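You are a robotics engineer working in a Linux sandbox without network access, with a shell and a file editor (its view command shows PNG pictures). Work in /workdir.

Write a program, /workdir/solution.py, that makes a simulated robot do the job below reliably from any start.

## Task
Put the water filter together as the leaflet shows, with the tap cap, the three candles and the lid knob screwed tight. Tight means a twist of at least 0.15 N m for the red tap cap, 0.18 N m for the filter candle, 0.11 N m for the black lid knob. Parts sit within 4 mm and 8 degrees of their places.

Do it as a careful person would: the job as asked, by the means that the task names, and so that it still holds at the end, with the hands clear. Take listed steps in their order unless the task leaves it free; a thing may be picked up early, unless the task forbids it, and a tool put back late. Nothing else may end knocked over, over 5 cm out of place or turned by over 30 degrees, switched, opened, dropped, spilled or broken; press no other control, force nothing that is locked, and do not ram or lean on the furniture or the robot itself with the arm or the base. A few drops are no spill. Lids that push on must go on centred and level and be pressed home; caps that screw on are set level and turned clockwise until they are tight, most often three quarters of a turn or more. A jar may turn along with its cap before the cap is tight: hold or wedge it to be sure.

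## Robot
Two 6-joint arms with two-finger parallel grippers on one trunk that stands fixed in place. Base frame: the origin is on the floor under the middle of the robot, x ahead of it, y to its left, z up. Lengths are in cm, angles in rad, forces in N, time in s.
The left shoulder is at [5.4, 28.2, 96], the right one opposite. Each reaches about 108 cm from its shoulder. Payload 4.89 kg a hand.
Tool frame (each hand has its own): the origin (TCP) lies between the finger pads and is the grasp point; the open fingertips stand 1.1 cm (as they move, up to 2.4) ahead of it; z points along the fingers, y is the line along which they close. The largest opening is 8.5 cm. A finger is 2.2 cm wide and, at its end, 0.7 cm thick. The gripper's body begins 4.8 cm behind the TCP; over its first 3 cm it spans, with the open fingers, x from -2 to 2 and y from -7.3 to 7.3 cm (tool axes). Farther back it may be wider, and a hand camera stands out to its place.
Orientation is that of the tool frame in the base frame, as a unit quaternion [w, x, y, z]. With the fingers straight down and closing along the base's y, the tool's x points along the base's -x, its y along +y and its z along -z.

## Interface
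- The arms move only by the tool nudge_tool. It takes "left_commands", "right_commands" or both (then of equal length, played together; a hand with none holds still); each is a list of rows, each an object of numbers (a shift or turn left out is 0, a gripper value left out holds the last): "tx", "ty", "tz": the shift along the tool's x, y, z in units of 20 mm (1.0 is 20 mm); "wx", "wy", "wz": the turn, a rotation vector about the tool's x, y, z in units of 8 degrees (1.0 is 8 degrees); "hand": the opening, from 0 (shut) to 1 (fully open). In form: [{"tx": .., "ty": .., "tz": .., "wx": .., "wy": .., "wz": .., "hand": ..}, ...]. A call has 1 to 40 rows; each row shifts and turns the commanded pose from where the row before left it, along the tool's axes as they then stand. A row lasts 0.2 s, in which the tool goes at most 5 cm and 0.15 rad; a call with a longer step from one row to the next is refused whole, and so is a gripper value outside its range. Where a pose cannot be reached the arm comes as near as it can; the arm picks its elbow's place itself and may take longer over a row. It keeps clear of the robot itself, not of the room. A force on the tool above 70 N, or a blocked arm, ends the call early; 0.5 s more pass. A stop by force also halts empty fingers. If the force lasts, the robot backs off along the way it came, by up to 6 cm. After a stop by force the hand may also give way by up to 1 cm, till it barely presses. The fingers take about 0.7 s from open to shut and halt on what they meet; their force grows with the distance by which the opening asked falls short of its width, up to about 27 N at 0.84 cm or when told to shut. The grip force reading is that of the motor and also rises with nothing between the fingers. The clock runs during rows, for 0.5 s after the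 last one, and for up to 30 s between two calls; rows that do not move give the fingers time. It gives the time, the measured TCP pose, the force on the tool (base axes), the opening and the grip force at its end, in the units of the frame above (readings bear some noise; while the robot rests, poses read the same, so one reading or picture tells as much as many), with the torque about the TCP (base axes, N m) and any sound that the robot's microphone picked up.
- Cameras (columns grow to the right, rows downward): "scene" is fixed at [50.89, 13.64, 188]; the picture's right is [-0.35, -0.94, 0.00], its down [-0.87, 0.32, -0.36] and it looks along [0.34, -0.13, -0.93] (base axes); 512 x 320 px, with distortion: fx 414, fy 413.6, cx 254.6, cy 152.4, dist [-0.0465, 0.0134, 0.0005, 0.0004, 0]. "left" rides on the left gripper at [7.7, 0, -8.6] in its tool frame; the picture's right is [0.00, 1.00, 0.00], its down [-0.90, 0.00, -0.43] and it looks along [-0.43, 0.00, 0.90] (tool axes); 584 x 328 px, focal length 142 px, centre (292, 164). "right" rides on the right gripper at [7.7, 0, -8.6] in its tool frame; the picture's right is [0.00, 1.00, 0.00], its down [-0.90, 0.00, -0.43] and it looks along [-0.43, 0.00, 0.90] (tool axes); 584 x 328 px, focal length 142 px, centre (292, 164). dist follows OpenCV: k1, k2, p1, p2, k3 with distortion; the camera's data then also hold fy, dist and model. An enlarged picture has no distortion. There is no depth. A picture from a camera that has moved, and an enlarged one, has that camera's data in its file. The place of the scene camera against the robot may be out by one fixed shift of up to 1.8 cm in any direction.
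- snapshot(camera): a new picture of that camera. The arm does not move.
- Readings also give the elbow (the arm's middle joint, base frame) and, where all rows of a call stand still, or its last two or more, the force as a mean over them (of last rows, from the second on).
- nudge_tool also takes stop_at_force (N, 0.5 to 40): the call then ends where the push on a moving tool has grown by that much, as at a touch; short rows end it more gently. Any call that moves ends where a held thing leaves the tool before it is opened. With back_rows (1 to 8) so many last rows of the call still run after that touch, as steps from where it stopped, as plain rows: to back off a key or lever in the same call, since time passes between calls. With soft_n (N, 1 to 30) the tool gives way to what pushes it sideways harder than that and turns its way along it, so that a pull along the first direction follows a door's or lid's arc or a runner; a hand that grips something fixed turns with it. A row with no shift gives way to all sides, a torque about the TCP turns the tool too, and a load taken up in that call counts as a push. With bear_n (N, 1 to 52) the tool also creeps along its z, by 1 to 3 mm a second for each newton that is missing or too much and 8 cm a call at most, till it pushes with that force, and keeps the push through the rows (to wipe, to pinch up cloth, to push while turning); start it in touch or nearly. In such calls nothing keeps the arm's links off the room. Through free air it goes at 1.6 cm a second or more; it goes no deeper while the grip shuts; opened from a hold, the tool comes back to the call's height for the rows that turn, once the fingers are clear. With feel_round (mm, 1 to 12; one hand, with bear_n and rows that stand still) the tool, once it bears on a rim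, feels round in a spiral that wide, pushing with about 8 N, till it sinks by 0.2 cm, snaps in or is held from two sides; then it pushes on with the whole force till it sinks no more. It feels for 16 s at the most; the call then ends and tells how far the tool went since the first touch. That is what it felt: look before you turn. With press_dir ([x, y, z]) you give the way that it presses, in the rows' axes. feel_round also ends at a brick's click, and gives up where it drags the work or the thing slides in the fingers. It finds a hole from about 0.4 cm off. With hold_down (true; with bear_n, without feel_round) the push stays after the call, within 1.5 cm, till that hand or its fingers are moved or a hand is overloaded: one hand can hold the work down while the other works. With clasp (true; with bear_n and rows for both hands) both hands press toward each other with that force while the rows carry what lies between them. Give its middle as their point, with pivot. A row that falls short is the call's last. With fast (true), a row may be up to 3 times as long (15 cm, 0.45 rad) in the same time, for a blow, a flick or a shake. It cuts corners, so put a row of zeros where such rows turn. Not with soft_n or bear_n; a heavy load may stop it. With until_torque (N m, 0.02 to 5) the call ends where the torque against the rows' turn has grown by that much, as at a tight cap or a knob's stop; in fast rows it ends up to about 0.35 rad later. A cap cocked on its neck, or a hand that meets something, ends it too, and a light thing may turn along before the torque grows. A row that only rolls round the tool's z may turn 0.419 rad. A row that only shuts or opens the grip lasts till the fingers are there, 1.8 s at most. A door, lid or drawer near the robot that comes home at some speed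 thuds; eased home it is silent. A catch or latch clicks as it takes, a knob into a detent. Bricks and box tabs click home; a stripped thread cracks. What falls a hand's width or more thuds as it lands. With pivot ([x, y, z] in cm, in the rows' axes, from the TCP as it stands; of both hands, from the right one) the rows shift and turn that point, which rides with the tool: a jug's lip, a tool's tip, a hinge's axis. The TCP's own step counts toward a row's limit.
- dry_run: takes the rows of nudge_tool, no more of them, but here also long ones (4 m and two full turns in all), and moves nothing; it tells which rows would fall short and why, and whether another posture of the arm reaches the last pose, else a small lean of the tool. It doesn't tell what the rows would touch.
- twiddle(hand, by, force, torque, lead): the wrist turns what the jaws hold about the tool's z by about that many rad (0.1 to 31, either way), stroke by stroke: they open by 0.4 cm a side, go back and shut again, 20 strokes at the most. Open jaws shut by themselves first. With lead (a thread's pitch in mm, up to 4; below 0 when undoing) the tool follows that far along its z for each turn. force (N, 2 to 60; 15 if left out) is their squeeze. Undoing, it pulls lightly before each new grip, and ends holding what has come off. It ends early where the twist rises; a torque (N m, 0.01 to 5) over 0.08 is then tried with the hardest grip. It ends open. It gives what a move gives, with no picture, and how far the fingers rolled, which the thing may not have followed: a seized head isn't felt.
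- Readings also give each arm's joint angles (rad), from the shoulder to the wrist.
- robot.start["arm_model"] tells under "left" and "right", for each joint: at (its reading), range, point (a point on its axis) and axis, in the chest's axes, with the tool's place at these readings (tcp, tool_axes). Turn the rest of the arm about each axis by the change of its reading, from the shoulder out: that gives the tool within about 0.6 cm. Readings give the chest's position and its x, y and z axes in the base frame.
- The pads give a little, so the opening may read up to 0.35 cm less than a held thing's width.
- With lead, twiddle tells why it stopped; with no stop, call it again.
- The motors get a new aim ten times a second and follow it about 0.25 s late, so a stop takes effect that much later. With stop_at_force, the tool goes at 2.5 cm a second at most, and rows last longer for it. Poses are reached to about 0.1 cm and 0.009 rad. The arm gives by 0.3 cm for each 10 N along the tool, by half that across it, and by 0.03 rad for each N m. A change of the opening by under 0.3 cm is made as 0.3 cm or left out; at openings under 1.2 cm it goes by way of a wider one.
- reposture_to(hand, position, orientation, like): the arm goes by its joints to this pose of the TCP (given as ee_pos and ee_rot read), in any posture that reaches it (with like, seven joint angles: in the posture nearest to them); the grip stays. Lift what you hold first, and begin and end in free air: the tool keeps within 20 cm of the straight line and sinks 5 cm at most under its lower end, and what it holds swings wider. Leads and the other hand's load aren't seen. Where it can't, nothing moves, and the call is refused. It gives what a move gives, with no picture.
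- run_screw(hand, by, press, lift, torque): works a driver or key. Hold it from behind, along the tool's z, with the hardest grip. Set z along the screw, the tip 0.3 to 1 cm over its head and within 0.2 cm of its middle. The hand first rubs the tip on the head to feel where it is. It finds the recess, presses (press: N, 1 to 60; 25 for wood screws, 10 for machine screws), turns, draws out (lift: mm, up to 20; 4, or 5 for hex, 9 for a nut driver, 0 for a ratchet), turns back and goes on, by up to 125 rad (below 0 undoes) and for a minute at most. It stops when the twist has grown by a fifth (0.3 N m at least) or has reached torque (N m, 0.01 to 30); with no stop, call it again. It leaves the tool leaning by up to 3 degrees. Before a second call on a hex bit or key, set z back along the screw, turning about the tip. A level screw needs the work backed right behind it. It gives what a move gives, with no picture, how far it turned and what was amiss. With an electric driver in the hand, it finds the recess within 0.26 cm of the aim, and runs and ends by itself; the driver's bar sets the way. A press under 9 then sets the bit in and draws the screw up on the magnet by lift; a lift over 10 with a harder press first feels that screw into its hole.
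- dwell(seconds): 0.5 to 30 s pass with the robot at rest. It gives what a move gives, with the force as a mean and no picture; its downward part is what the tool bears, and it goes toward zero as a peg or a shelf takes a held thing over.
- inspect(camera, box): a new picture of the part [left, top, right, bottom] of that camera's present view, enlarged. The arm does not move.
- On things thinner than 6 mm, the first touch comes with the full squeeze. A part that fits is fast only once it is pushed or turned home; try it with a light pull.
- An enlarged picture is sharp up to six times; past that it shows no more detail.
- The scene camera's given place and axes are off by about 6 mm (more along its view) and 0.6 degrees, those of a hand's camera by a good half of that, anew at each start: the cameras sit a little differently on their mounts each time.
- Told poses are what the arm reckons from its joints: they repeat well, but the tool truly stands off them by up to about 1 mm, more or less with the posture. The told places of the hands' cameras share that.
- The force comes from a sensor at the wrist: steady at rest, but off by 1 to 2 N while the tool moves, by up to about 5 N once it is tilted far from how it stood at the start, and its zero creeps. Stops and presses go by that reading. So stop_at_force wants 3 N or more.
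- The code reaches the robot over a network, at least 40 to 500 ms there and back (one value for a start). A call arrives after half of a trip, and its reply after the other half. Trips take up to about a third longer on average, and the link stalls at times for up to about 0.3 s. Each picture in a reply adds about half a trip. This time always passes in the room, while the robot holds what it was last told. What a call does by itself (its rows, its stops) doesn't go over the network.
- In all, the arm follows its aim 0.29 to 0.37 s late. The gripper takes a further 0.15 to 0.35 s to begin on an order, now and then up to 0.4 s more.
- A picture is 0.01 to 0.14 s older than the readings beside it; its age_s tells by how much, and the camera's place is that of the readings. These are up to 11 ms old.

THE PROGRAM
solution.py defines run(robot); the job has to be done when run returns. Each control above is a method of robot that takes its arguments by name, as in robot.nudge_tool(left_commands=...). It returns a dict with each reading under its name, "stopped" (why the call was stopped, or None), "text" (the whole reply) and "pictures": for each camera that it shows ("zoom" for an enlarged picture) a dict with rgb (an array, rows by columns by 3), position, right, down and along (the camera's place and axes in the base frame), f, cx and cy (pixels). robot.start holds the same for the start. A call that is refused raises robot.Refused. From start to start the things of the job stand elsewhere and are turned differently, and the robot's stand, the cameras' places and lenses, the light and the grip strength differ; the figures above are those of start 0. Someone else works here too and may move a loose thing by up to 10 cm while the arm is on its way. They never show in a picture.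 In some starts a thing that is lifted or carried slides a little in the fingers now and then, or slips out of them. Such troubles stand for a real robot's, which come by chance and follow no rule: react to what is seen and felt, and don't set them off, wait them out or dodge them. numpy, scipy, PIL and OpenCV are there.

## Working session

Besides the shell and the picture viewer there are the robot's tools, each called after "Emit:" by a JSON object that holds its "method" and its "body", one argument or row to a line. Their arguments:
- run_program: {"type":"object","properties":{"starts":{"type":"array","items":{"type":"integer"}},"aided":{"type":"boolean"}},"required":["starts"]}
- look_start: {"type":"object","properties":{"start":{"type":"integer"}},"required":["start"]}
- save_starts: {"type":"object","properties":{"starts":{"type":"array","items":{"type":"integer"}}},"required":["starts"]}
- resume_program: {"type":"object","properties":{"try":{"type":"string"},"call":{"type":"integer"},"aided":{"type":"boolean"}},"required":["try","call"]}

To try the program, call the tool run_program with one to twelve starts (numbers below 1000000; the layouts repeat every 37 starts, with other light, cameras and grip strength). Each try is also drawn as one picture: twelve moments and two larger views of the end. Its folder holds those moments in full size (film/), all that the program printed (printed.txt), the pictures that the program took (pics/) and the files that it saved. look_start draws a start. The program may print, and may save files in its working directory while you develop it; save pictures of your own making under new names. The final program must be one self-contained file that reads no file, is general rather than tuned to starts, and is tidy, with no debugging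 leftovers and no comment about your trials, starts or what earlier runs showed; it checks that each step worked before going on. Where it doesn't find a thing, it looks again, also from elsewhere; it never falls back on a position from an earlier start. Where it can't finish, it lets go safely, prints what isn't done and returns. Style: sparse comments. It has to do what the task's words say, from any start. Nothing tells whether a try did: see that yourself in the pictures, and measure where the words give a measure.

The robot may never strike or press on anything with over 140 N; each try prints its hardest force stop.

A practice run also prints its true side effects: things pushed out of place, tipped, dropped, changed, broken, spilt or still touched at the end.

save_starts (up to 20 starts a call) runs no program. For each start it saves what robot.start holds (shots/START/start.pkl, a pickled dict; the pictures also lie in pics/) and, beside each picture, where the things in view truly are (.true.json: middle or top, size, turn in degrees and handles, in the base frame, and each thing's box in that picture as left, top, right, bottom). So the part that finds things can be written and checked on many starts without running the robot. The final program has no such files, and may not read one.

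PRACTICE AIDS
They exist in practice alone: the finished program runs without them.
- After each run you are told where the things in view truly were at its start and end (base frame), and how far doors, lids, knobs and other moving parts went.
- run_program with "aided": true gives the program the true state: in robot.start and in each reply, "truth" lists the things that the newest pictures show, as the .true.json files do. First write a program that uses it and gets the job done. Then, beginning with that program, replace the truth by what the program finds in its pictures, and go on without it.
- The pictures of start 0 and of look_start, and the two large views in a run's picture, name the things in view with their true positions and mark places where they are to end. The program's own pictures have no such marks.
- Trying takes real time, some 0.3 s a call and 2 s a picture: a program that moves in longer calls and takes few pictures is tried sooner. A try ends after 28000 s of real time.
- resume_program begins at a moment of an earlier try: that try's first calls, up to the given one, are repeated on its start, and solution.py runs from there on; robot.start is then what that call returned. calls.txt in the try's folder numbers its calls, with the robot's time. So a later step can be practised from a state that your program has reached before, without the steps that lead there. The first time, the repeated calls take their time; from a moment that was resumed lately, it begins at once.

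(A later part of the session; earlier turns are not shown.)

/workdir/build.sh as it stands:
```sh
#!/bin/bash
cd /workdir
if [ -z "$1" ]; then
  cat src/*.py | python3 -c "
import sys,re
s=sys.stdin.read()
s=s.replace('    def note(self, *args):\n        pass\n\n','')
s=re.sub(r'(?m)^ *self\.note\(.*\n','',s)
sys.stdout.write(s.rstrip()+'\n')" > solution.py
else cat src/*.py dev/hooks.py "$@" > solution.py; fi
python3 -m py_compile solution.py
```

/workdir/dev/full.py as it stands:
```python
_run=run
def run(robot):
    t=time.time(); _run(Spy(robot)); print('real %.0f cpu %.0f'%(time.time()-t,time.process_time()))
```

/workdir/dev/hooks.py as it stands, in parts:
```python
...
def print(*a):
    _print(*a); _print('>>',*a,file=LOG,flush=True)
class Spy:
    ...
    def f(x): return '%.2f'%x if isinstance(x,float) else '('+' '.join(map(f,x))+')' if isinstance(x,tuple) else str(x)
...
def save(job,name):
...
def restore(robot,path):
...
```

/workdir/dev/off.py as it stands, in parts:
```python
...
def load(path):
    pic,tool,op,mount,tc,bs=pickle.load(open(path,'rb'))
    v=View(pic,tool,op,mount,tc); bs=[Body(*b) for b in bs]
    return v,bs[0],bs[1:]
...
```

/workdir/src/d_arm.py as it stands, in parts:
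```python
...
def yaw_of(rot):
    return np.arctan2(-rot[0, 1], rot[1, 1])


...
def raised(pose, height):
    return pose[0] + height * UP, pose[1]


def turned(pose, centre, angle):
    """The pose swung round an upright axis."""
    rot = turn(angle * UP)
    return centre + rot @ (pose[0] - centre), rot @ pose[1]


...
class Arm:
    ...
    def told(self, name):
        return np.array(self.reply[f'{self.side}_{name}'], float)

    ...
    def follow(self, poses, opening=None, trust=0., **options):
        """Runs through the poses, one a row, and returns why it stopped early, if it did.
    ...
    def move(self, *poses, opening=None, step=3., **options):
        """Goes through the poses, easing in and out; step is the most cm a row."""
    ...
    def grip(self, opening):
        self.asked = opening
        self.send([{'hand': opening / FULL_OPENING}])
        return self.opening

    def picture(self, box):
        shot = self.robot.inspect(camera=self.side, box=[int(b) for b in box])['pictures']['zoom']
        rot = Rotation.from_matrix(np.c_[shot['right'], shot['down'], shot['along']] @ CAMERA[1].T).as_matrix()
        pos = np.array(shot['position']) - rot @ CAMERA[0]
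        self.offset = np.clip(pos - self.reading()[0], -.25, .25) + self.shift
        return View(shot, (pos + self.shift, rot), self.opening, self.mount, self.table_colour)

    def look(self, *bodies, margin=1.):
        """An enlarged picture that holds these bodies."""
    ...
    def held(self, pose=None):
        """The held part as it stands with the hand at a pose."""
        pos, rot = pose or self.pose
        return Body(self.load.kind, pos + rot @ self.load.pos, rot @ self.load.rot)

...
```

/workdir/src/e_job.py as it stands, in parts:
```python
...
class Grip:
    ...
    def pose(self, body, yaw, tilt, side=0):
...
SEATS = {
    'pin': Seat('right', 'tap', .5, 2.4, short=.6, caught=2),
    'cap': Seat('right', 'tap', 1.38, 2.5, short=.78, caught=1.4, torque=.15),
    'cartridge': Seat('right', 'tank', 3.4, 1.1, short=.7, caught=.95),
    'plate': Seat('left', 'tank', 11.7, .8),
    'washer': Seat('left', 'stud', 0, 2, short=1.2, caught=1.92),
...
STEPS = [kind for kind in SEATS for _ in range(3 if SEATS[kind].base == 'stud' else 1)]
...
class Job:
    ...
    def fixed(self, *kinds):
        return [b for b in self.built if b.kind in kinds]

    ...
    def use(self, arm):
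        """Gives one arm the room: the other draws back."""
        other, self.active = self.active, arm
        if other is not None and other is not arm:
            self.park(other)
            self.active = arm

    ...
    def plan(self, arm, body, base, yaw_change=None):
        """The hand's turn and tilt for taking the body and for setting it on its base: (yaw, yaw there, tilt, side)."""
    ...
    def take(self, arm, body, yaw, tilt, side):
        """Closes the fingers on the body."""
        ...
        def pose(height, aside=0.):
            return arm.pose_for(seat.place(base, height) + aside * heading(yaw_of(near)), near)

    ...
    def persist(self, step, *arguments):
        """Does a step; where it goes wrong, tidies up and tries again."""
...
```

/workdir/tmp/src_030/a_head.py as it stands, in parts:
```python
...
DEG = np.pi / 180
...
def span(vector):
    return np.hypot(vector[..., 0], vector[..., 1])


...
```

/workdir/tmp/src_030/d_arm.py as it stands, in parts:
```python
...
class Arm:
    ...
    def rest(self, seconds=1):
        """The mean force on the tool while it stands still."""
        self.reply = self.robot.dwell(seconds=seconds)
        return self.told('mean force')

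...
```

```bash
cd /workdir && ls runs/032_start18/state_0[12]*; grep -n "torque" runs/032_start18/calls.txt | head -3 | cut -c1-300; tail -3 runs/032_start18/calls.txt | cut -c1-200; cat > dev/x3.py <<'E'
def run(robot):
    import glob
    robot=Spy(robot); job=restore(robot,sorted(glob.glob('/workdir/runs/032_start18/state_02*'))[0])
    arm=job.right; kind='cap'; seat,base=SEATS[kind],job.fixed('tap')[0]; body=job.fixed('cap')[0]
    yaw,there,tilt,side=job.plan(arm,body,base)
    job.take(arm,body,there,tilt,side); width=arm.opening
    def truth():
        arm.look(arm.held()); t=[x for x in robot.truth if 'cap' in str(x)[:60]]
        return str(t[0])[:170] if t else None
    def series(tag,angles,down=.15):
        arm.grip(width+.9); arm.follow([arm.commanded]*2,trust=1); f0=arm.rest(1); t0=arm.told('ft_torque')
        arm.grip(0); start,centre=arm.commanded,arm.held(arm.commanded).pos; out=[]; y0=yaw_of(arm.pose[1])
        for a in angles:
            arm.follow([raised(turned(start,centre,a*DEG),-down)]); f=arm.told('contact_force')-f0
            t=arm.told('ft_torque')-t0+np.cross((arm.pose[0]-centre)/100,f)
            out.append('%.1f>%.1f:%.2f'%(a,(yaw_of(arm.pose[1])-y0)/DEG,t[2]))
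        arm.grip(width+.9); print(tag,'grip',' '.join(out)); print('   ',truth())
        arm.follow([start])
    print(truth())
    series('cw',-np.arange(0,10.1,.5))
    series('ccw',np.arange(0,8.1,.4))
    series('cw',-np.arange(0,14.1,1))
    series('cw',-np.arange(0,4.1,.5))
    arm.grip(0); start,centre=arm.commanded,arm.held(arm.commanded).pos
    r=arm.follow([raised(turned(start,centre,-a*DEG),-.15) for a in np.arange(0,40,2.)],until_torque=.225); print(r,(yaw_of(arm.pose[1])-yaw_of(start[1]))/DEG,arm.told('ft_torque'))
    arm.grip(width+.9); print(truth())
    series('ccw',np.arange(0,8.1,.4))
E
./build.sh dev/x3.py
```

```text
runs/032_start18/state_01_055.pkl
runs/032_start18/state_02_128.pkl
623 1307.6 s nudge_tool
624 1307.7 s inspect
625 1311.7 s nudge_tool
```

Emit:
{"method": "resume_program", "body": {
  "try": "032_start18",
  "call": 128,
  "aided": true
}}

```text
start 18: the program ran to its end; ended at 408 s after 137 calls; force stops 0; side effects: none; picture: runs/033_start18/film.png
truly, at the start (base frame, cm): steel lower tank middle [81.3, -2.9, 80.2], turned -87.0 degrees; orange valve pin middle [69.2, -18.7, 75.7], turned -112.0 degrees; mineral cartridge middle [72.2, -24.6, 77.4], turned -65.0 degrees; candle plate middle [96.3, 18.3, 75.6], turned -96.0 degrees; black washer middle [101.9, 34.1, 75.5], turned -94.0 degrees; black washer middle [95.5, 34.5, 75.5], turned -94.0 degrees; black washer middle [89.0, 35.0, 75.5], turned -94.0 degrees; yellow sealing ring middle [72.8, 36.6, 74.4], turned -102.0 degrees; clear upper tank middle [73.7, -45.1, 79.0], turned -105.0 degrees; blue sieve middle [94.6, -22.5, 74.9], turned -89.0 degrees; steel lid middle [69.1, 16.8, 76.1], turned -95.0 degrees; red tap cap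 middle [64.6, -14.2, 75.5], turned -101.0 degrees; filter candle middle [76.4, -15.0, 77.6], turned -80.0 degrees; filter candle middle [82.2, -18.6, 77.6], turned -109.0 degrees; filter candle middle [78.8, -26.7, 77.6], turned -101.0 degrees; black lid knob middle [98.7, -37.4, 75.2], turned -76.0 degrees
truly, at the end (base frame, cm): steel lower tank middle [81.1, -2.9, 80.2], turned -87.0 degrees; orange valve pin middle [71.7, -3.3, 80.3], turned -41.0 degrees; mineral cartridge middle [72.2, -24.6, 77.4], turned -65.0 degrees; candle plate middle [96.3, 18.3, 75.6], turned -96.0 degrees; black washer middle [101.9, 34.1, 75.5], turned -94.0 degrees; black washer middle [95.5, 34.5, 75.5], turned -94.0 degrees; black washer middle [89.0, 35.0, 75.5], turned -94.0 degrees; yellow sealing ring middle [72.8, 36.6, 74.4], turned -102.0 degrees; clear upper tank middle [73.7, -45.1, 79.0], turned -105.0 degrees; blue sieve middle [94.6, -22.5, 74.9], turned -89.0 degrees; steel lid middle [69.1, 16.8, 76.1], turned -95.0 degrees; red tap cap middle [71.7, -3.3, 81.0], turned -93.0 degrees; filter candle middle [76.4, -15.0, 77.6], turned -80.0 degrees; filter candle middle [82.2, -18.6, 77.6], turned -109.0 degrees; filter candle middle [78.8, -26.7, 77.6], turned -101.0 degrees; black lid knob middle [98.7, -37.4, 75.2], turned -76.0 degrees
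{'name': 'red tap cap', 'centre': [71.7, -3.4, 81.0], 'size': [3.1, 3.1, 3.0], 'yaw': -86.0, 'tilt': 0, 'foot_top_z': [79.5, 82.5]}
cw grip -0.0>0.0:0.06 -0.5>-0.2:0.14 -1.0>-0.9:0.12 -1.5>-0.8:0.13 -2.0>-1.6:0.15 -2.5>-2.2:0.17 -3.0>-2.5:0.17 -3.5>-3.2:0.17 -4.0>-3.9:0.19 -4.5>-4.0:0.20 -5.0>-4.6:0.21 -5.5>-5.3:0.19 -6.0>-5.4:0.16 -6.5>-5.9:0.19 -7.0>-6.7:0.21 -7.5>-7.2:0.20 -8.0>-7.8:0.21 -8.5>-7.8:0.20 -9.0>-8.5:0.18 -9.5>-9.0:0.21 -10.0>-9.5:0.23
    {'name': 'red tap cap', 'centre': [71.7, -3.4, 81.0], 'size': [3.1, 3.1, 3.0], 'yaw': -96.0, 'tilt': 0, 'foot_top_z': [79.5, 82.5]}
ccw grip 0.0>0.0:0.00 0.4>0.4:-0.04 0.8>0.8:-0.06 1.2>0.9:-0.04 1.6>1.3:-0.04 2.0>1.7:-0.01 2.4>2.1:-0.03 2.8>2.7:-0.01 3.2>2.9:-0.02 3.6>3.5:-0.04 4.0>3.8:-0.01 4.4>4.4:-0.00 4.8>4.8:0.01 5.2>5.2:-0.00 5.6>5.3:-0.01 6.0>5.7:-0.02 6.4>6.1:-0.03 6.8>6.5:-0.04 7.2>7.0:-0.03 7.6>7.4:-0.06 8.0>7.8:-0.05
    {'name': 'red tap cap', 'centre': [71.7, -3.4, 81.0], 'size': [3.1, 3.1, 3.0], 'yaw': -87.0, 'tilt': 0, 'foot_top_z': [79.5, 82.5]}
cw grip -0.0>0.1:0.05 -1.0>-0.6:0.13 -2.0>-1.5:0.21 -3.0>-2.4:0.18 -4.0>-3.4:0.21 -5.0>-4.6:0.23 -6.0>-5.2:0.21 -7.0>-6.4:0.25 -8.0>-7.4:0.26 -9.0>-8.5:0.26 -10.0>-9.4:0.28 -11.0>-10.5:0.27 -12.0>-11.4:0.29 -13.0>-12.2:0.27 -14.0>-13.1:0.31
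    {'name': 'red tap cap', 'centre': [71.7, -3.4, 81.0], 'size': [3.1, 3.1, 3.0], 'yaw': -101.0, 'tilt': 0, 'foot_top_z': [79.5, 82.5]}
cw grip -0.0>-0.1:-0.03 -0.5>-0.2:0.25 -1.0>-0.6:0.29 -1.5>-1.3:0.28 -2.0>-1.7:0.29 -2.5>-1.9:0.24 -3.0>-2.7:0.29 -3.5>-2.8:0.23 -4.0>-3.5:0.32
    {'name': 'red tap cap', 'centre': [71.7, -3.3, 81.0], 'size': [3.1, 3.1, 3.0], 'yaw': -102.0, 'tilt': 0, 'foot_top_z': [79.5, 82.5]}
stopped in row 3 (right hand): the torque grew by the amount asked; the commanded pose is now the measured one -0.3857269753191573 [ 0.2   0.15 -0.01]
{'name': 'red tap cap', 'centre': [71.7, -3.3, 81.0], 'size': [3.1, 3.1, 3.0], 'yaw': -101.0, 'tilt': 0, 'foot_top_z': [79.5, 82.5]}
ccw grip 0.0>0.0:-0.03 0.4>0.4:-0.03 0.8>0.9:-0.06 1.2>1.3:-0.07 1.6>1.7:-0.07 2.0>2.1:-0.07 2.4>2.6:-0.05 2.8>3.0:-0.07 3.2>3.4:-0.08 3.6>3.5:-0.06 4.0>4.2:-0.08 4.4>4.6:-0.07 4.8>4.7:-0.07 5.2>5.4:-0.08 5.6>5.8:-0.07 6.0>6.3:-0.09 6.4>6.3:-0.08 6.8>6.7:-0.08 7.2>7.2:-0.07 7.6>7.6:-0.06 8.0>8.0:-0.07
    {'name': 'red tap cap', 'centre': [71.7, -3.3, 81.0], 'size': [3.1, 3.1, 3.0], 'yaw': -93.0, 'tilt': 0, 'foot_top_z': [79.5, 82.5]}
```

```bash
cd /workdir && ls runs/032_start18/state_1[04]*; cat > dev/x3.py <<'E'
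def run(robot):
    import glob
    robot=Spy(robot); job=restore(robot,sorted(glob.glob('/workdir/runs/032_start18/state_10*'))[0])
    print([k for k in job.left.reply if 'right' in k])
    job.use(job.right); arm=job.right
    for kind,name in (('candle','candle'),('cap','cap')):
        seat=SEATS[kind]; body=job.fixed(kind)[0]; base=min(job.fixed(seat.base),key=lambda b:span(b.pos-body.pos))
        yaw,there,tilt,side=job.plan(arm,body,base)
        job.take(arm,body,there,tilt,side); width=arm.opening
        def truth():
            arm.look(arm.held(),margin=10); t=[x for x in robot.truth if name in x['name'] or 'lower' in x['name']]
            return [(x['name'][-5:],x['centre'][:2],x['yaw']) for x in t]
        def series(tag,angles,down=.33):
            arm.grip(width+.9); arm.follow([arm.commanded]*2,trust=1); ts=[]
            for k in range(4): f0=arm.rest(.5); ts.append(arm.told('ft_torque'))
            t0=np.mean(ts,0); print('zero',np.array(ts)[:,2])
            arm.grip(0); start,centre=arm.commanded,arm.held(arm.commanded).pos; out=[]; y0=yaw_of(arm.pose[1])
            for a in angles:
                arm.follow([raised(turned(start,centre,a*DEG),-down)]); f=arm.told('contact_force')-f0
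                t=arm.told('ft_torque')-t0
                out.append('%.0f:%.2f/%.2f'%((yaw_of(arm.pose[1])-y0)/DEG,t[2],(t+np.cross((arm.pose[0]-centre)/100,f))[2]))
            print(tag,'grip',arm.told('finger_force'),' '.join(out),f); arm.grip(width+.9); print('   ',truth())
            arm.follow([start])
        print(truth())
        series('cw',-np.arange(0,31,3))
        series('cw',-np.arange(0,31,3))
        series('cw',-np.arange(0,31,3))
        arm.load=None; arm.move(raised(arm.commanded,6),step=1.5,trust=1)
E
./build.sh dev/x3.py
```

```text
runs/032_start18/state_10_468.pkl
runs/032_start18/state_14_554.pkl
```

Emit:
{"method": "resume_program", "body": {
  "try": "032_start18",
  "call": 468,
  "aided": true
}}

```text
start 18: the program crashed; ended at 1001 s after 4 calls; force stops 1, the hardest at 78 N; side effects: none; picture: runs/034_start18/film.png
truly, at the start (base frame, cm): steel lower tank middle [81.3, -2.9, 80.2], turned -87.0 degrees; orange valve pin middle [69.2, -18.7, 75.7], turned -112.0 degrees; mineral cartridge middle [72.2, -24.6, 77.4], turned -65.0 degrees; candle plate middle [96.3, 18.3, 75.6], turned -96.0 degrees; black washer middle [101.9, 34.1, 75.5], turned -94.0 degrees; black washer middle [95.5, 34.5, 75.5], turned -94.0 degrees; black washer middle [89.0, 35.0, 75.5], turned -94.0 degrees; yellow sealing ring middle [72.8, 36.6, 74.4], turned -102.0 degrees; clear upper tank middle [73.7, -45.1, 79.0], turned -105.0 degrees; blue sieve middle [94.6, -22.5, 74.9], turned -89.0 degrees; steel lid middle [69.1, 16.8, 76.1], turned -95.0 degrees; red tap cap middle [64.6, -14.2, 75.5], turned -101.0 degrees; filter candle middle [76.4, -15.0, 77.6], turned -80.0 degrees; filter candle middle [82.2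, -18.6, 77.6], turned -109.0 degrees; filter candle middle [78.8, -26.7, 77.6], turned -101.0 degrees; black lid knob middle [98.7, -37.4, 75.2], turned -76.0 degrees
truly, at the end (base frame, cm): steel lower tank middle [81.4, -0.3, 80.2], turned -69.0 degrees; mineral cartridge middle [83.9, 0.7, 80.8], turned -33.0 degrees; candle plate middle [83.9, 0.7, 87.3], turned -90.0 degrees; black washer middle [102.0, 34.1, 75.5], turned -94.0 degrees; black washer middle [95.5, 34.5, 75.5], turned -94.0 degrees; black washer middle [89.0, 34.6, 75.5], turned -79.0 degrees; yellow sealing ring middle [72.8, 36.6, 74.4], turned -102.0 degrees; clear upper tank middle [73.7, -45.1, 79.0], turned -105.0 degrees; blue sieve middle [94.6, -22.5, 74.9], turned -89.0 degrees; steel lid middle [69.1, 16.8, 76.1], turned -95.0 degrees; red tap cap middle [72.6, -3.6, 81.0], turned -68.0 degrees; filter candle middle [87.9, 0.7, 91.1], turned -26.0 degrees; filter candle middle [82.2, -18.6, 77.6], turned -109.0 degrees; filter candle middle [78.8, -27.0, 77.6], turned -107.0 degrees; black lid knob middle [98.7, -37.4, 75.2], turned -76.0 degrees
   [469 dwell] stops so far: 1, the hardest at 78 N
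['right_ee_pos', 'right_ee_rot', 'right_contact_force', 'right_mean force', 'right_ft_torque', 'right_opening', 'right_finger_force', 'right_joint angles', 'right_elbow']
   [470 nudge_tool] stops so far: 1, the hardest at 78 N
Traceback (most recent call last):
  File "solution.py", line 1388, in run
    job.take(arm,body,there,tilt,side); width=arm.opening
    ~~~~~~~~^^^^^^^^^^^^^^^^^^^^^^^^^^
  File "solution.py", line 1043, in take
    raise Trouble(f'the {body.kind} is not where it was')
<run_path>.Trouble: the candle is not where it was
```

```bash
cd /workdir && for d in runs/028_* runs/032_*; do echo -n "$(basename $d | sed 's/.*start//'):$(grep -m1 ' width ' $d/log.txt | awk '{print $4}') "; done; echo
cat > dev/x4.py <<'E'
_screw=Job.screw
def _sc(self,arm,base):
    _screw(self,arm,base)
    robot=self.robot; kind=arm.load.kind; width=arm.opening-.9
    names={'cap':('cap','lower'),'candle':('candle','plate','lower'),'knob':('knob','steel lid','sieve','upper')}[kind]
    def truth():
        arm.picture([0,0,584,328]); t=[x for x in robot.truth if any(n in x['name'] for n in names) and span(np.array(x['centre'])-arm.held().pos)<14 and (x['centre'][2]>80)]
        return ' '.join('%s %.0f'%(x['name'][-5:],x['yaw']) for x in t)
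    home=turned(arm.commanded,arm.held(arm.commanded).pos,0)
    def series(angles,down):
        arm.follow([arm.commanded]*2,trust=1); ts=[]
        for k in range(3): f0=arm.rest(.5); ts.append(arm.told('ft_torque'))
        t0=np.mean(ts,0)
        arm.grip(0); start,centre=arm.commanded,arm.held(arm.commanded).pos; out=[]; y0=yaw_of(arm.pose[1])
        for a in angles:
            arm.follow([raised(turned(start,centre,a*DEG),-down)]); f=arm.told('contact_force')-f0
            t=arm.told('ft_torque')-t0
            out.append('%.0f:%.0f'%((yaw_of(arm.pose[1])-y0)/DEG,100*(t+np.cross((arm.pose[0]-centre)/100,f))[2]))
        g=arm.told('finger_force'); arm.grip(width+.9); arm.follow([start])
        print(kind,'grip %.0f fz %.0f'%(g,f[2]),' '.join(out),'|',truth())
    print(kind,truth())
    for k in range(3): series(-np.arange(0,29,4),(.9,1.4,2)[k] if kind=='knob' else .33)
    series(np.arange(0,29,4),.9 if kind=='knob' else .2)
Job.screw=_sc
n=int(os.getcwd().split('start')[-1])
STEPS_ALL=STEPS
def _assemble(self):
    todo={0:['pin','cap','plate','washer','candle'],1:['plate','ring','upper tank','sieve','lid','knob']}[n in KNOBS]
    for kind in todo:
        self.persist(self.fit_part,kind)
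        if kind=='plate': self.persist(self.note_studs)
Job.assemble=_assemble
KNOBS=(16,8)
E
./build.sh dev/x4.py dev/full.py
```

```text
10:37.0 11:42.8 12:22.8 13:31.5 15:23.5 16:30.8 17:32.8 18:38.7 19:25.5 4: 8:23.5 9:35.7 18:38.5 37:43.3 38:34.1 39:29.8 4:22.6 40:42.7 42:43.1 43:36.2 44:25.0 46:31.0 47:33.8 8:23.5 
```

```bash
cd /workdir && sed -i 's/KNOBS=(16,8)/KNOBS=(37,8)/' dev/x4.py && ./build.sh dev/x4.py dev/full.py
```

```text
(no output)
```

Emit:
{"method": "run_program", "body": {
  "starts": [11,12,37,8],
  "aided": true
}}

```text
start 11: the program ran to its end; ended at 651 s after 381 calls; force stops 0; side effects: none; picture: runs/035_start11/film.png
truly, at the start (base frame, cm): steel lower tank middle [85.0, -2.4, 80.2], turned -87.0 degrees; orange valve pin middle [71.8, -7.0, 75.7], turned -82.0 degrees; mineral cartridge middle [66.3, -23.5, 77.4], turned -73.0 degrees; candle plate middle [95.6, 17.6, 75.6], turned -88.0 degrees; black washer middle [101.2, 35.5, 75.5], turned -72.0 degrees; black washer middle [95.0, 33.5, 75.5], turned -72.0 degrees; black washer middle [88.8, 31.5, 75.5], turned -72.0 degrees; yellow sealing ring middle [71.9, 40.5, 74.4], turned -114.0 degrees; clear upper tank middle [76.2, -47.8, 79.0], turned -105.0 degrees; blue sieve middle [93.4, -23.7, 74.9], turned -95.0 degrees; steel lid middle [73.6, 16.6, 76.1], turned -89.0 degrees; red tap cap middle [63.5, -10.9, 75.5], turned -86.0 degrees; filter candle middle [74.7, -16.2, 77.6], turned -109.0 degrees; filter candle middle [75.3, -22.8, 77.6], turned -101.0 degrees; filter candle middle [75.7, -29.8, 77.6], turned -100.0 degrees; black lid knob middle [94.9, -39.8, 75.2], turned -110.0 degrees
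truly, at the end (base frame, cm): steel lower tank middle [85.7, 0.6, 80.2], turned -109.0 degrees; orange valve pin middle [76.8, 3.7, 80.3], turned -106.0 degrees; mineral cartridge middle [66.3, -23.5, 77.4], turned -73.0 degrees; candle plate middle [88.1, -0.3, 87.3], turned -130.0 degrees; black washer middle [101.2, 35.5, 75.5], turned -72.0 degrees; black washer middle [95.0, 33.5, 75.5], turned -72.0 degrees; black washer middle [91.2, -2.9, 87.2], turned -135.0 degrees; yellow sealing ring middle [71.9, 40.5, 74.4], turned -114.0 degrees; clear upper tank middle [76.2, -47.8, 79.0], turned -105.0 degrees; blue sieve middle [93.4, -23.7, 74.9], turned -95.0 degrees; steel lid middle [73.6, 16.6, 76.1], turned -89.0 degrees; red tap cap middle [76.8, 3.7, 81.0], turned -106.0 degrees; filter candle middle [91.1, -2.9, 91.1], turned -66.0 degrees; filter candle middle [75.3, -22.8, 77.6], turned -101.0 degrees; filter candle middle [75.7, -29.8, 77.6], turned -100.0 degrees; black lid knob middle [94.9, -39.8, 75.2], turned -110.0 degrees
cap  tank -87 p cap -75
cap grip 42 fz 6 0:2 -3:14 -7:27 -11:28 -15:31 -19:31 -23:27 -27:15 |  tank -87 p cap -89
cap grip 43 fz 5 0:6 -3:36 -7:45 -11:40 -15:46 -19:55 -23:50 -27:49 |  tank -88 p cap -105
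cap grip 43 fz 5 0:-3 -3:35 -7:35 -11:46 -15:57 -19:68 -23:56 -27:55 |  tank -88 p cap -109
cap grip 42 fz 5 -0:1 4:-13 8:-16 12:-17 16:-5 20:-10 24:-12 28:-8 |  tank -87 p cap -85
candle  tank -87 plate -93 andle -24
candle grip 40 fz 6 0:-1 -3:40 -7:47 -11:42 -15:43 -19:51 -23:45 -27:38 |  tank -91 plate -105 andle -39
candle grip 43 fz 5 0:-7 -3:37 -7:40 -11:45 -15:41 -19:35 -23:43 -27:28 |  tank -105 plate -128 andle -63
candle grip 43 fz 6 -0:11 -3:28 -7:45 -11:57 -15:45 -19:48 -23:57 -27:56 |  tank -116 plate -151 andle -89
candle grip 43 fz 5 -0:13 3:-20 7:-39 11:-47 15:-17 19:-30 23:-34 23:-22 |  tank -109 plate -130 andle -66
The filter is put together.
real 941 cpu 27

start 12: the program ran to its end; ended at 1364 s after 716 calls; force stops 0; side effects: none; picture: runs/035_start12/film.png
truly, at the start (base frame, cm): steel lower tank middle [83.2, -3.1, 80.2], turned -96.0 degrees; orange valve pin middle [66.3, 1.3, 75.7], turned -83.0 degrees; mineral cartridge middle [71.1, -27.5, 77.4], turned -106.0 degrees; candle plate middle [93.4, 19.0, 75.6], turned -82.0 degrees; black washer middle [100.0, 34.3, 75.5], turned -105.0 degrees; black washer middle [93.7, 36.0, 75.5], turned -105.0 degrees; black washer middle [87.4, 37.7, 75.5], turned -105.0 degrees; yellow sealing ring middle [73.6, 39.7, 74.4], turned -92.0 degrees; clear upper tank middle [69.8, -42.3, 79.0], turned -104.0 degrees; blue sieve middle [95.8, -23.6, 74.9], turned -98.0 degrees; steel lid middle [70.6, 15.8, 76.1], turned -90.0 degrees; red tap cap middle [68.7, -16.4, 75.5], turned -96.0 degrees; filter candle middle [77.3, -16.7, 77.6], turned -100.0 degrees; filter candle middle [78.0, -23.3, 77.6], turned -86.0 degrees; filter candle middle [82.5, -31.1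, 77.6], turned -83.0 degrees; black lid knob middle [83.2, -40.7, 75.2], turned -104.0 degrees
truly, at the end (base frame, cm): steel lower tank middle [80.8, -2.4, 80.2], turned -127.0 degrees; orange valve pin middle [73.3, 3.2, 80.3], turned -130.0 degrees; mineral cartridge middle [71.1, -27.5, 77.4], turned -106.0 degrees; candle plate middle [82.9, -4.0, 87.3], turned -145.0 degrees; black washer middle [100.0, 34.3, 75.5], turned -105.0 degrees; black washer middle [93.7, 36.0, 75.5], turned -105.0 degrees; yellow sealing ring middle [73.6, 39.7, 74.4], turned -92.0 degrees; clear upper tank middle [69.8, -42.3, 79.0], turned -104.0 degrees; blue sieve middle [95.8, -23.6, 74.9], turned -98.0 degrees; steel lid middle [70.6, 15.8, 76.1], turned -90.0 degrees; red tap cap middle [73.3, 3.3, 81.0], turned -136.0 degrees; filter candle middle [85.2, -7.3, 91.1], turned -140.0 degrees; filter candle middle [84.6, -0.3, 91.1], turned 16.0 degrees; filter candle middle [82.5, -31.1, 77.6], turned -83.0 degrees; black lid knob middle [83.2, -40.7, 75.2], turned -104.0 degrees
cap  tank -98 p cap -106
cap grip 23 fz 6 0:-1 -3:25 -7:33 -11:34 -15:35 -19:44 -23:40 -27:46 |  tank -98 p cap -124
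cap grip 22 fz 3 0:-3 -3:31 -7:32 -11:29 -15:24 -19:36 -23:39 -27:44 |  tank -98 p cap -127
cap grip 23 fz 6 0:1 -3:36 -7:41 -11:34 -16:29 -19:26 -23:43 -27:49 |  tank -98 p cap -128
cap grip 23 fz 5 0:2 3:-2 8:-7 12:-4 16:-3 20:-7 24:2 28:-4 |  tank -98 p cap -107
candle  tank -98 plate -103 andle -94
candle grip 23 fz 5 0:-0 -3:34 -7:43 -11:42 -15:50 -19:49 -23:42 -27:45 |  tank -98 plate -111 andle -104
candle grip 21 fz 7 0:6 -4:29 -8:34 -11:36 -16:43 -20:47 -24:33 -27:45 |  tank -101 plate -118 andle -112
candle grip 22 fz 6 0:-0 -4:24 -8:22 -11:23 -16:16 -20:32 -23:40 -28:23 |  tank -102 plate -123 andle -119
   [371 nudge_tool] stopped in row 1 (right hand): the held thing left the tool; the commanded pose is now the measured one
candle grip 17 fz 1 -0:-11 4:-24 8:-28 12:-15 16:-16 20:-12 21:-4 28:-2 |  tank -106 plate -152 andle -147
Setback: the candle does not sit in its place.
Setback: cannot make out the stud.
Setback: the candle does not go into its seat.
candle  tank -105 plate -118 andle -113 andle 19
candle grip 22 fz 6 -0:-1 -3:39 -7:33 -11:33 -15:51 -19:57 -23:48 -27:50 |  tank -109 plate -128 andle -123 andle 10
candle grip 22 fz 5 0:4 -3:48 -7:44 -11:44 -15:31 -19:52 -23:41 -27:51 |  tank -114 plate -131 andle -126 andle 7
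candle grip 23 fz 7 0:7 -3:65 -7:51 -11:53 -16:32 -20:24 -23:39 -27:50 |  tank -126 plate -145 andle -140 andle -7
candle grip 23 fz 5 0:-7 4:-24 8:-25 12:-31 16:-23 20:-23 24:-21 28:-13 |  tank -127 plate -145 andle -140 andle 16
Setback: the candle does not sit in its place.
Setback: cannot make out the stud.
Stopped: cannot make out the stud. Not done: pin, cap, cartridge, plate, washer, washer, washer, candle, candle, candle, ring, upper tank, sieve, lid, knob.
real 1973 cpu 57

start 37: the program ran to its end; ended at 559 s after 281 calls; force stops 0; side effects: none; picture: runs/035_start37/film.png
truly, at the start (base frame, cm): steel lower tank middle [85.5, -2.3, 80.2], turned -93.0 degrees; orange valve pin middle [68.8, -12.5, 75.7], turned -77.0 degrees; mineral cartridge middle [70.5, -31.2, 77.4], turned -113.0 degrees; candle plate middle [93.1, 17.5, 75.6], turned -85.0 degrees; black washer middle [105.7, 37.7, 75.5], turned -69.0 degrees; black washer middle [99.6, 35.4, 75.5], turned -69.0 degrees; black washer middle [93.5, 33.1, 75.5], turned -69.0 degrees; yellow sealing ring middle [73.3, 41.2, 74.4], turned -98.0 degrees; clear upper tank middle [75.5, -43.8, 79.0], turned -91.0 degrees; blue sieve middle [95.6, -20.2, 74.9], turned -90.0 degrees; steel lid middle [70.0, 17.1, 76.1], turned -87.0 degrees; red tap cap middle [66.9, -21.1, 75.5], turned -102.0 degrees; filter candle middle [73.8, -15.4, 77.6], turned -83.0 degrees; filter candle middle [82.9, -22.4, 77.6], turned -122.0 degrees; filter candle middle [75.5, -23.9, 77.6], turned -96.0 degrees; black lid knob middle [80.1, -32.7, 75.2], turned -90.0 degrees
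truly, at the end (base frame, cm): steel lower tank middle [85.5, -2.3, 80.2], turned -93.0 degrees; orange valve pin middle [68.8, -12.5, 75.7], turned -77.0 degrees; mineral cartridge middle [70.5, -31.2, 77.4], turned -113.0 degrees; candle plate middle [88.0, -2.5, 87.3], turned -93.0 degrees; black washer middle [105.7, 37.7, 75.5], turned -69.0 degrees; black washer middle [99.6, 35.4, 75.5], turned -69.0 degrees; black washer middle [93.5, 33.1, 75.5], turned -69.0 degrees; yellow sealing ring middle [87.9, -2.5, 87.4], turned -70.0 degrees; clear upper tank middle [88.0, -2.5, 92.9], turned -103.0 degrees; blue sieve middle [88.0, -2.5, 97.4], turned -122.0 degrees; steel lid middle [88.0, -2.5, 99.7], turned -159.0 degrees; red tap cap middle [66.9, -21.1, 75.5], turned -102.0 degrees; filter candle middle [73.8, -15.4, 77.6], turned -83.0 degrees; filter candle middle [82.9, -22.4, 77.6], turned -122.0 degrees; filter candle middle [75.5, -23.9, 77.6], turned -96.0 degrees; black lid knob middle [88.0, -2.5, 101.7], turned -84.0 degrees
knob  tank -103 sieve -69 l lid -105  knob -51
knob grip 42 fz 14 0:0 -4:14 -7:29 -11:30 -15:31 -19:27 -23:32 -27:33 |  tank -103 sieve -87 l lid -124  knob -77
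knob grip 43 fz 20 -0:-0 -3:51 -7:52 -11:49 -15:43 -19:45 -23:34 -27:43 |  tank -103 sieve -113 l lid -150  knob -103
knob grip 43 fz 20 -0:2 -4:31 -8:28 -12:27 -16:25 -20:46 -24:45 -27:45 |  tank -103 sieve -122 l lid -159  knob -112
knob grip 43 fz 15 -0:1 4:-24 8:-18 12:-16 16:-11 20:-9 24:-4 28:-1 |  tank -103 sieve -122 l lid -159  knob -84
The filter is put together.
real 961 cpu 26

start 8: the program ran to its end; ended at 497 s after 281 calls; force stops 0; side effects: none; picture: runs/035_start8/film.png
truly, at the start (base frame, cm): steel lower tank middle [86.2, -3.3, 80.2], turned -88.0 degrees; orange valve pin middle [71.0, 0.1, 75.7], turned -70.0 degrees; mineral cartridge middle [68.1, -24.0, 77.4], turned -89.0 degrees; candle plate middle [100.0, 17.1, 75.6], turned -64.0 degrees; black washer middle [99.9, 33.8, 75.5], turned -90.0 degrees; black washer middle [93.4, 33.7, 75.5], turned -90.0 degrees; black washer middle [86.9, 33.7, 75.5], turned -90.0 degrees; yellow sealing ring middle [73.8, 38.3, 74.4], turned -94.0 degrees; clear upper tank middle [77.2, -42.4, 79.0], turned -84.0 degrees; blue sieve middle [93.6, -22.2, 74.9], turned -96.0 degrees; steel lid middle [78.2, 15.6, 76.1], turned -100.0 degrees; red tap cap middle [69.8, -16.2, 75.5], turned -118.0 degrees; filter candle middle [68.3, -4.7, 77.6], turned -102.0 degrees; filter candle middle [80.3, -17.7, 77.6], turned -85.0 degrees; filter candle middle [72.3, -30.3, 77.6], turned -94.0 degrees; black lid knob middle [90.7, -36.2, 75.2], turned -123.0 degrees
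truly, at the end (base frame, cm): steel lower tank middle [86.2, -3.3, 80.2], turned -88.0 degrees; orange valve pin middle [71.0, 0.1, 75.7], turned -70.0 degrees; mineral cartridge middle [68.1, -24.0, 77.4], turned -89.0 degrees; candle plate middle [88.6, -3.2, 87.3], turned -89.0 degrees; black washer middle [99.9, 33.8, 75.5], turned -90.0 degrees; black washer middle [93.4, 33.7, 75.5], turned -90.0 degrees; black washer middle [86.9, 33.7, 75.5], turned -90.0 degrees; yellow sealing ring middle [88.6, -3.2, 87.4], turned -54.0 degrees; clear upper tank middle [88.5, -3.2, 92.9], turned -97.0 degrees; blue sieve middle [88.4, -3.3, 97.4], turned -107.0 degrees; steel lid middle [88.4, -3.4, 99.7], turned -146.0 degrees; red tap cap middle [69.8, -16.2, 75.5], turned -118.0 degrees; filter candle middle [68.3, -4.7, 77.6], turned -102.0 degrees; filter candle middle [80.3, -17.7, 77.6], turned -85.0 degrees; filter candle middle [72.3, -30.3, 77.6], turned -94.0 degrees; black lid knob middle [88.4, -3.4, 101.7], turned -52.0 degrees
knob  tank -96 sieve -84 l lid -120  knob -46
knob grip 24 fz 13 0:3 -3:20 -7:36 -11:37 -15:34 -19:38 -23:40 -27:31 |  tank -97 sieve -104 l lid -142  knob -73
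knob grip 24 fz 11 0:7 -3:25 -7:38 -11:38 -15:34 -19:29 -23:26 -27:27 |  tank -97 sieve -107 l lid -145  knob -75
knob grip 24 fz 12 0:11 -3:39 -7:38 -11:39 -16:26 -19:30 -23:22 -28:18 |  tank -97 sieve -107 l lid -146  knob -76
knob grip 24 fz 13 0:6 4:-23 7:-18 12:-20 16:-16 20:-10 24:-10 28:-9 |  tank -97 sieve -107 l lid -146  knob -52
The filter is put together.
real 918 cpu 27
```

```bash
cd /workdir && python3 - <<'E'
from PIL import Image
a=Image.open('runs/032_start40/film.png').crop((0,600,640,1000)); b=Image.open('runs/032_start44/film.png').crop((0,600,640,1000))
im=Image.new('RGB',(1280,400)); im.paste(a,(0,0)); im.paste(b,(640,0)); im.save('tmp/m.png')
E
grep -A14 "state 06" runs/032_start40/log.txt | cut -c1-150; grep -B3 -A12 "left the tool;" runs/032_start44/log.txt | cut -c1-150 | head -30; grep -B3 -A3 "left the tool;" runs/032_start42/log.txt | cut -c1-150|head -8; grep -B4 -A2 "not where" runs/032_start4[06]/log.txt | cut -c1-150
```

```text
== state 06_236 call 236 t 502
238 measure plate [84.61 -3.4  85.7 ] lean 0.0 0.77 1.00 [-0.01  0.01 -0.  ]
239 measure stud [82.29 -6.66 87.  ] lean 0.0 0.87 1.00 [-0.01  0.    0.  ]
239 plan washer 8.24 [ 8. 46. 35.] 0
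241 measure washer [109.66  34.46  75.3 ] lean 0.0 0.81 1.00 [-0.21  0.07 -0.  ]
244 measure washer [109.67  34.47  75.3 ] lean 0.0 0.79 1.00 [ 0.01  0.01 -0.  ]
245 width 2.72 14.6
247 load washer [109.74  34.48  76.69] lean 0.2 0.72 0.79 [-0.05  0.01  0.06]
>>    [248 nudge_tool] heard: thud | stopped in row 16 (left hand): the held thing left the tool; the commanded pose is now the measured one
>> Setback: stopped in row 16 (left hand): the held thing left the tool; the commanded pose is now the measured one.
273 measure plate [84.6  -3.38 85.7 ] lean 0.0 0.78 1.00 [-0.01  0.02  0.  ]
274 measure stud [82.27 -6.64 87.  ] lean 0.0 0.85 1.00 [-0.02  0.01  0.  ]
>> Setback: cannot find the washer.
299 measure plate [84.61 -3.42 85.7 ] lean 0.0 0.76 1.00 [ 0.01 -0.03  0.  ]
300 measure stud [82.28 -6.68 87.  ] lean 0.0 0.88 1.00 [ 0.   -0.01  0.  ]
402 measure candle [ 82.12 -32.47  74.  ] lean 0.0 0.82 1.00 [-0.01 -0.02 -0.  ]
403 width 3.56 25.1
405 load candle [ 82.08 -32.5   75.4 ] lean 0.3 0.79 0.92 [-0.    0.02  0.02]
>>    [406 nudge_tool] stopped in row 6 (right hand): the held thing left the tool; the commanded pose is now the measured one
>> Setback: stopped in row 6 (right hand): the held thing left the tool; the commanded pose is now the measured one.
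418 found candle [124.51 -42.64  74.  ] 0.44
420 measure plate [87.47 -3.19 85.7 ] lean 0.0 0.79 0.82 [-0.03  0.01 -0.  ]
421 measure stud [85.01 -6.34 87.  ] lean 0.0 0.76 1.00 [ 0.   -0.01  0.  ]
>> Setback: cannot reach the candle.
433 found candle [124.58 -42.65  74.  ] 0.44
435 measure plate [87.5  -3.19 85.7 ] lean 0.0 0.78 0.82 [ 0.03  0.   -0.  ]
436 measure stud [85.05 -6.32 87.  ] lean 0.0 0.73 1.00 [0.   0.02 0.  ]
>> Setback: cannot reach the candle.
463 measure plate [87.5 -3.2 85.7] lean 0.0 0.80 0.81 [-0.   -0.01 -0.  ]
464 measure stud [85.04 -6.34 87.  ] lean 0.0 0.73 1.00 [-0.01 -0.    0.  ]
>> Setback: cannot find the candle.
476 found candle [124.48 -42.66  74.  ] 0.44
168 measure plate [97.76 16.66 74.  ] lean 0.0 0.82 0.79 [-0.01 -0.01 -0.  ]
169 width 0.56 41.1
171 load plate [97.81 16.73 75.52] lean 0.2 0.83 0.72 [-0.07  0.07  0.01]
>>    [172 nudge_tool] stopped in row 9 (left hand): the held thing left the tool; the commanded pose is now the measured one
>> Setback: stopped in row 9 (left hand): the held thing left the tool; the commanded pose is now the measured one.
177 found plate [95.22 21.36 74.  ] 0.96
179 measure tank [86.24 -3.64 74.  ] lean 0.0 0.64 0.94 [-0.03  0.    0.  ]
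181 measure plate [95.23 21.31 74.  ] lean 0.0 0.84 1.00 [ 0.   -0.05  0.  ]
runs/032_start40/log.txt-129 around candle 0.63 0.29
runs/032_start40/log.txt-129 around candle 0.31 0.27
runs/032_start40/log.txt-129 around candle 0.71 0.97
runs/032_start40/log.txt-130 measure cartridge [ 72.52 -25.85  74.  ] lean 0.0 0.05 1.00 [0.97 0.99 0.  ]
runs/032_start40/log.txt:>> Setback: the cartridge is not where it was.
runs/032_start40/log.txt-134 found cartridge [ 76.79 -20.23  74.  ] 0.76
runs/032_start40/log.txt-136 measure tank [84.47 -3.3  74.  ] lean 0.0 0.73 1.00 [ 0.01  0.02 -0.  ]
--
runs/032_start46/log.txt-490 plan upper tank 0.15 [-13. -23.   0.] -1
runs/032_start46/log.txt-492 around sieve 0.91 0.75
runs/032_start46/log.txt-492 around knob 0.65 0.79
runs/032_start46/log.txt-493 measure upper tank [ 76.95 -43.08  74.  ] lean 0.0 0.11 0.86 [0.32 1.22 0.  ]
runs/032_start46/log.txt:>> Setback: the upper tank is not where it was.
runs/032_start46/log.txt-497 found upper tank [ 77.72 -38.63  74.  ] 0.56
runs/032_start46/log.txt-499 measure plate [85.88 -3.08 85.7 ] lean 0.0 0.84 0.56 [-0.02 -0.01 -0.  ]
```

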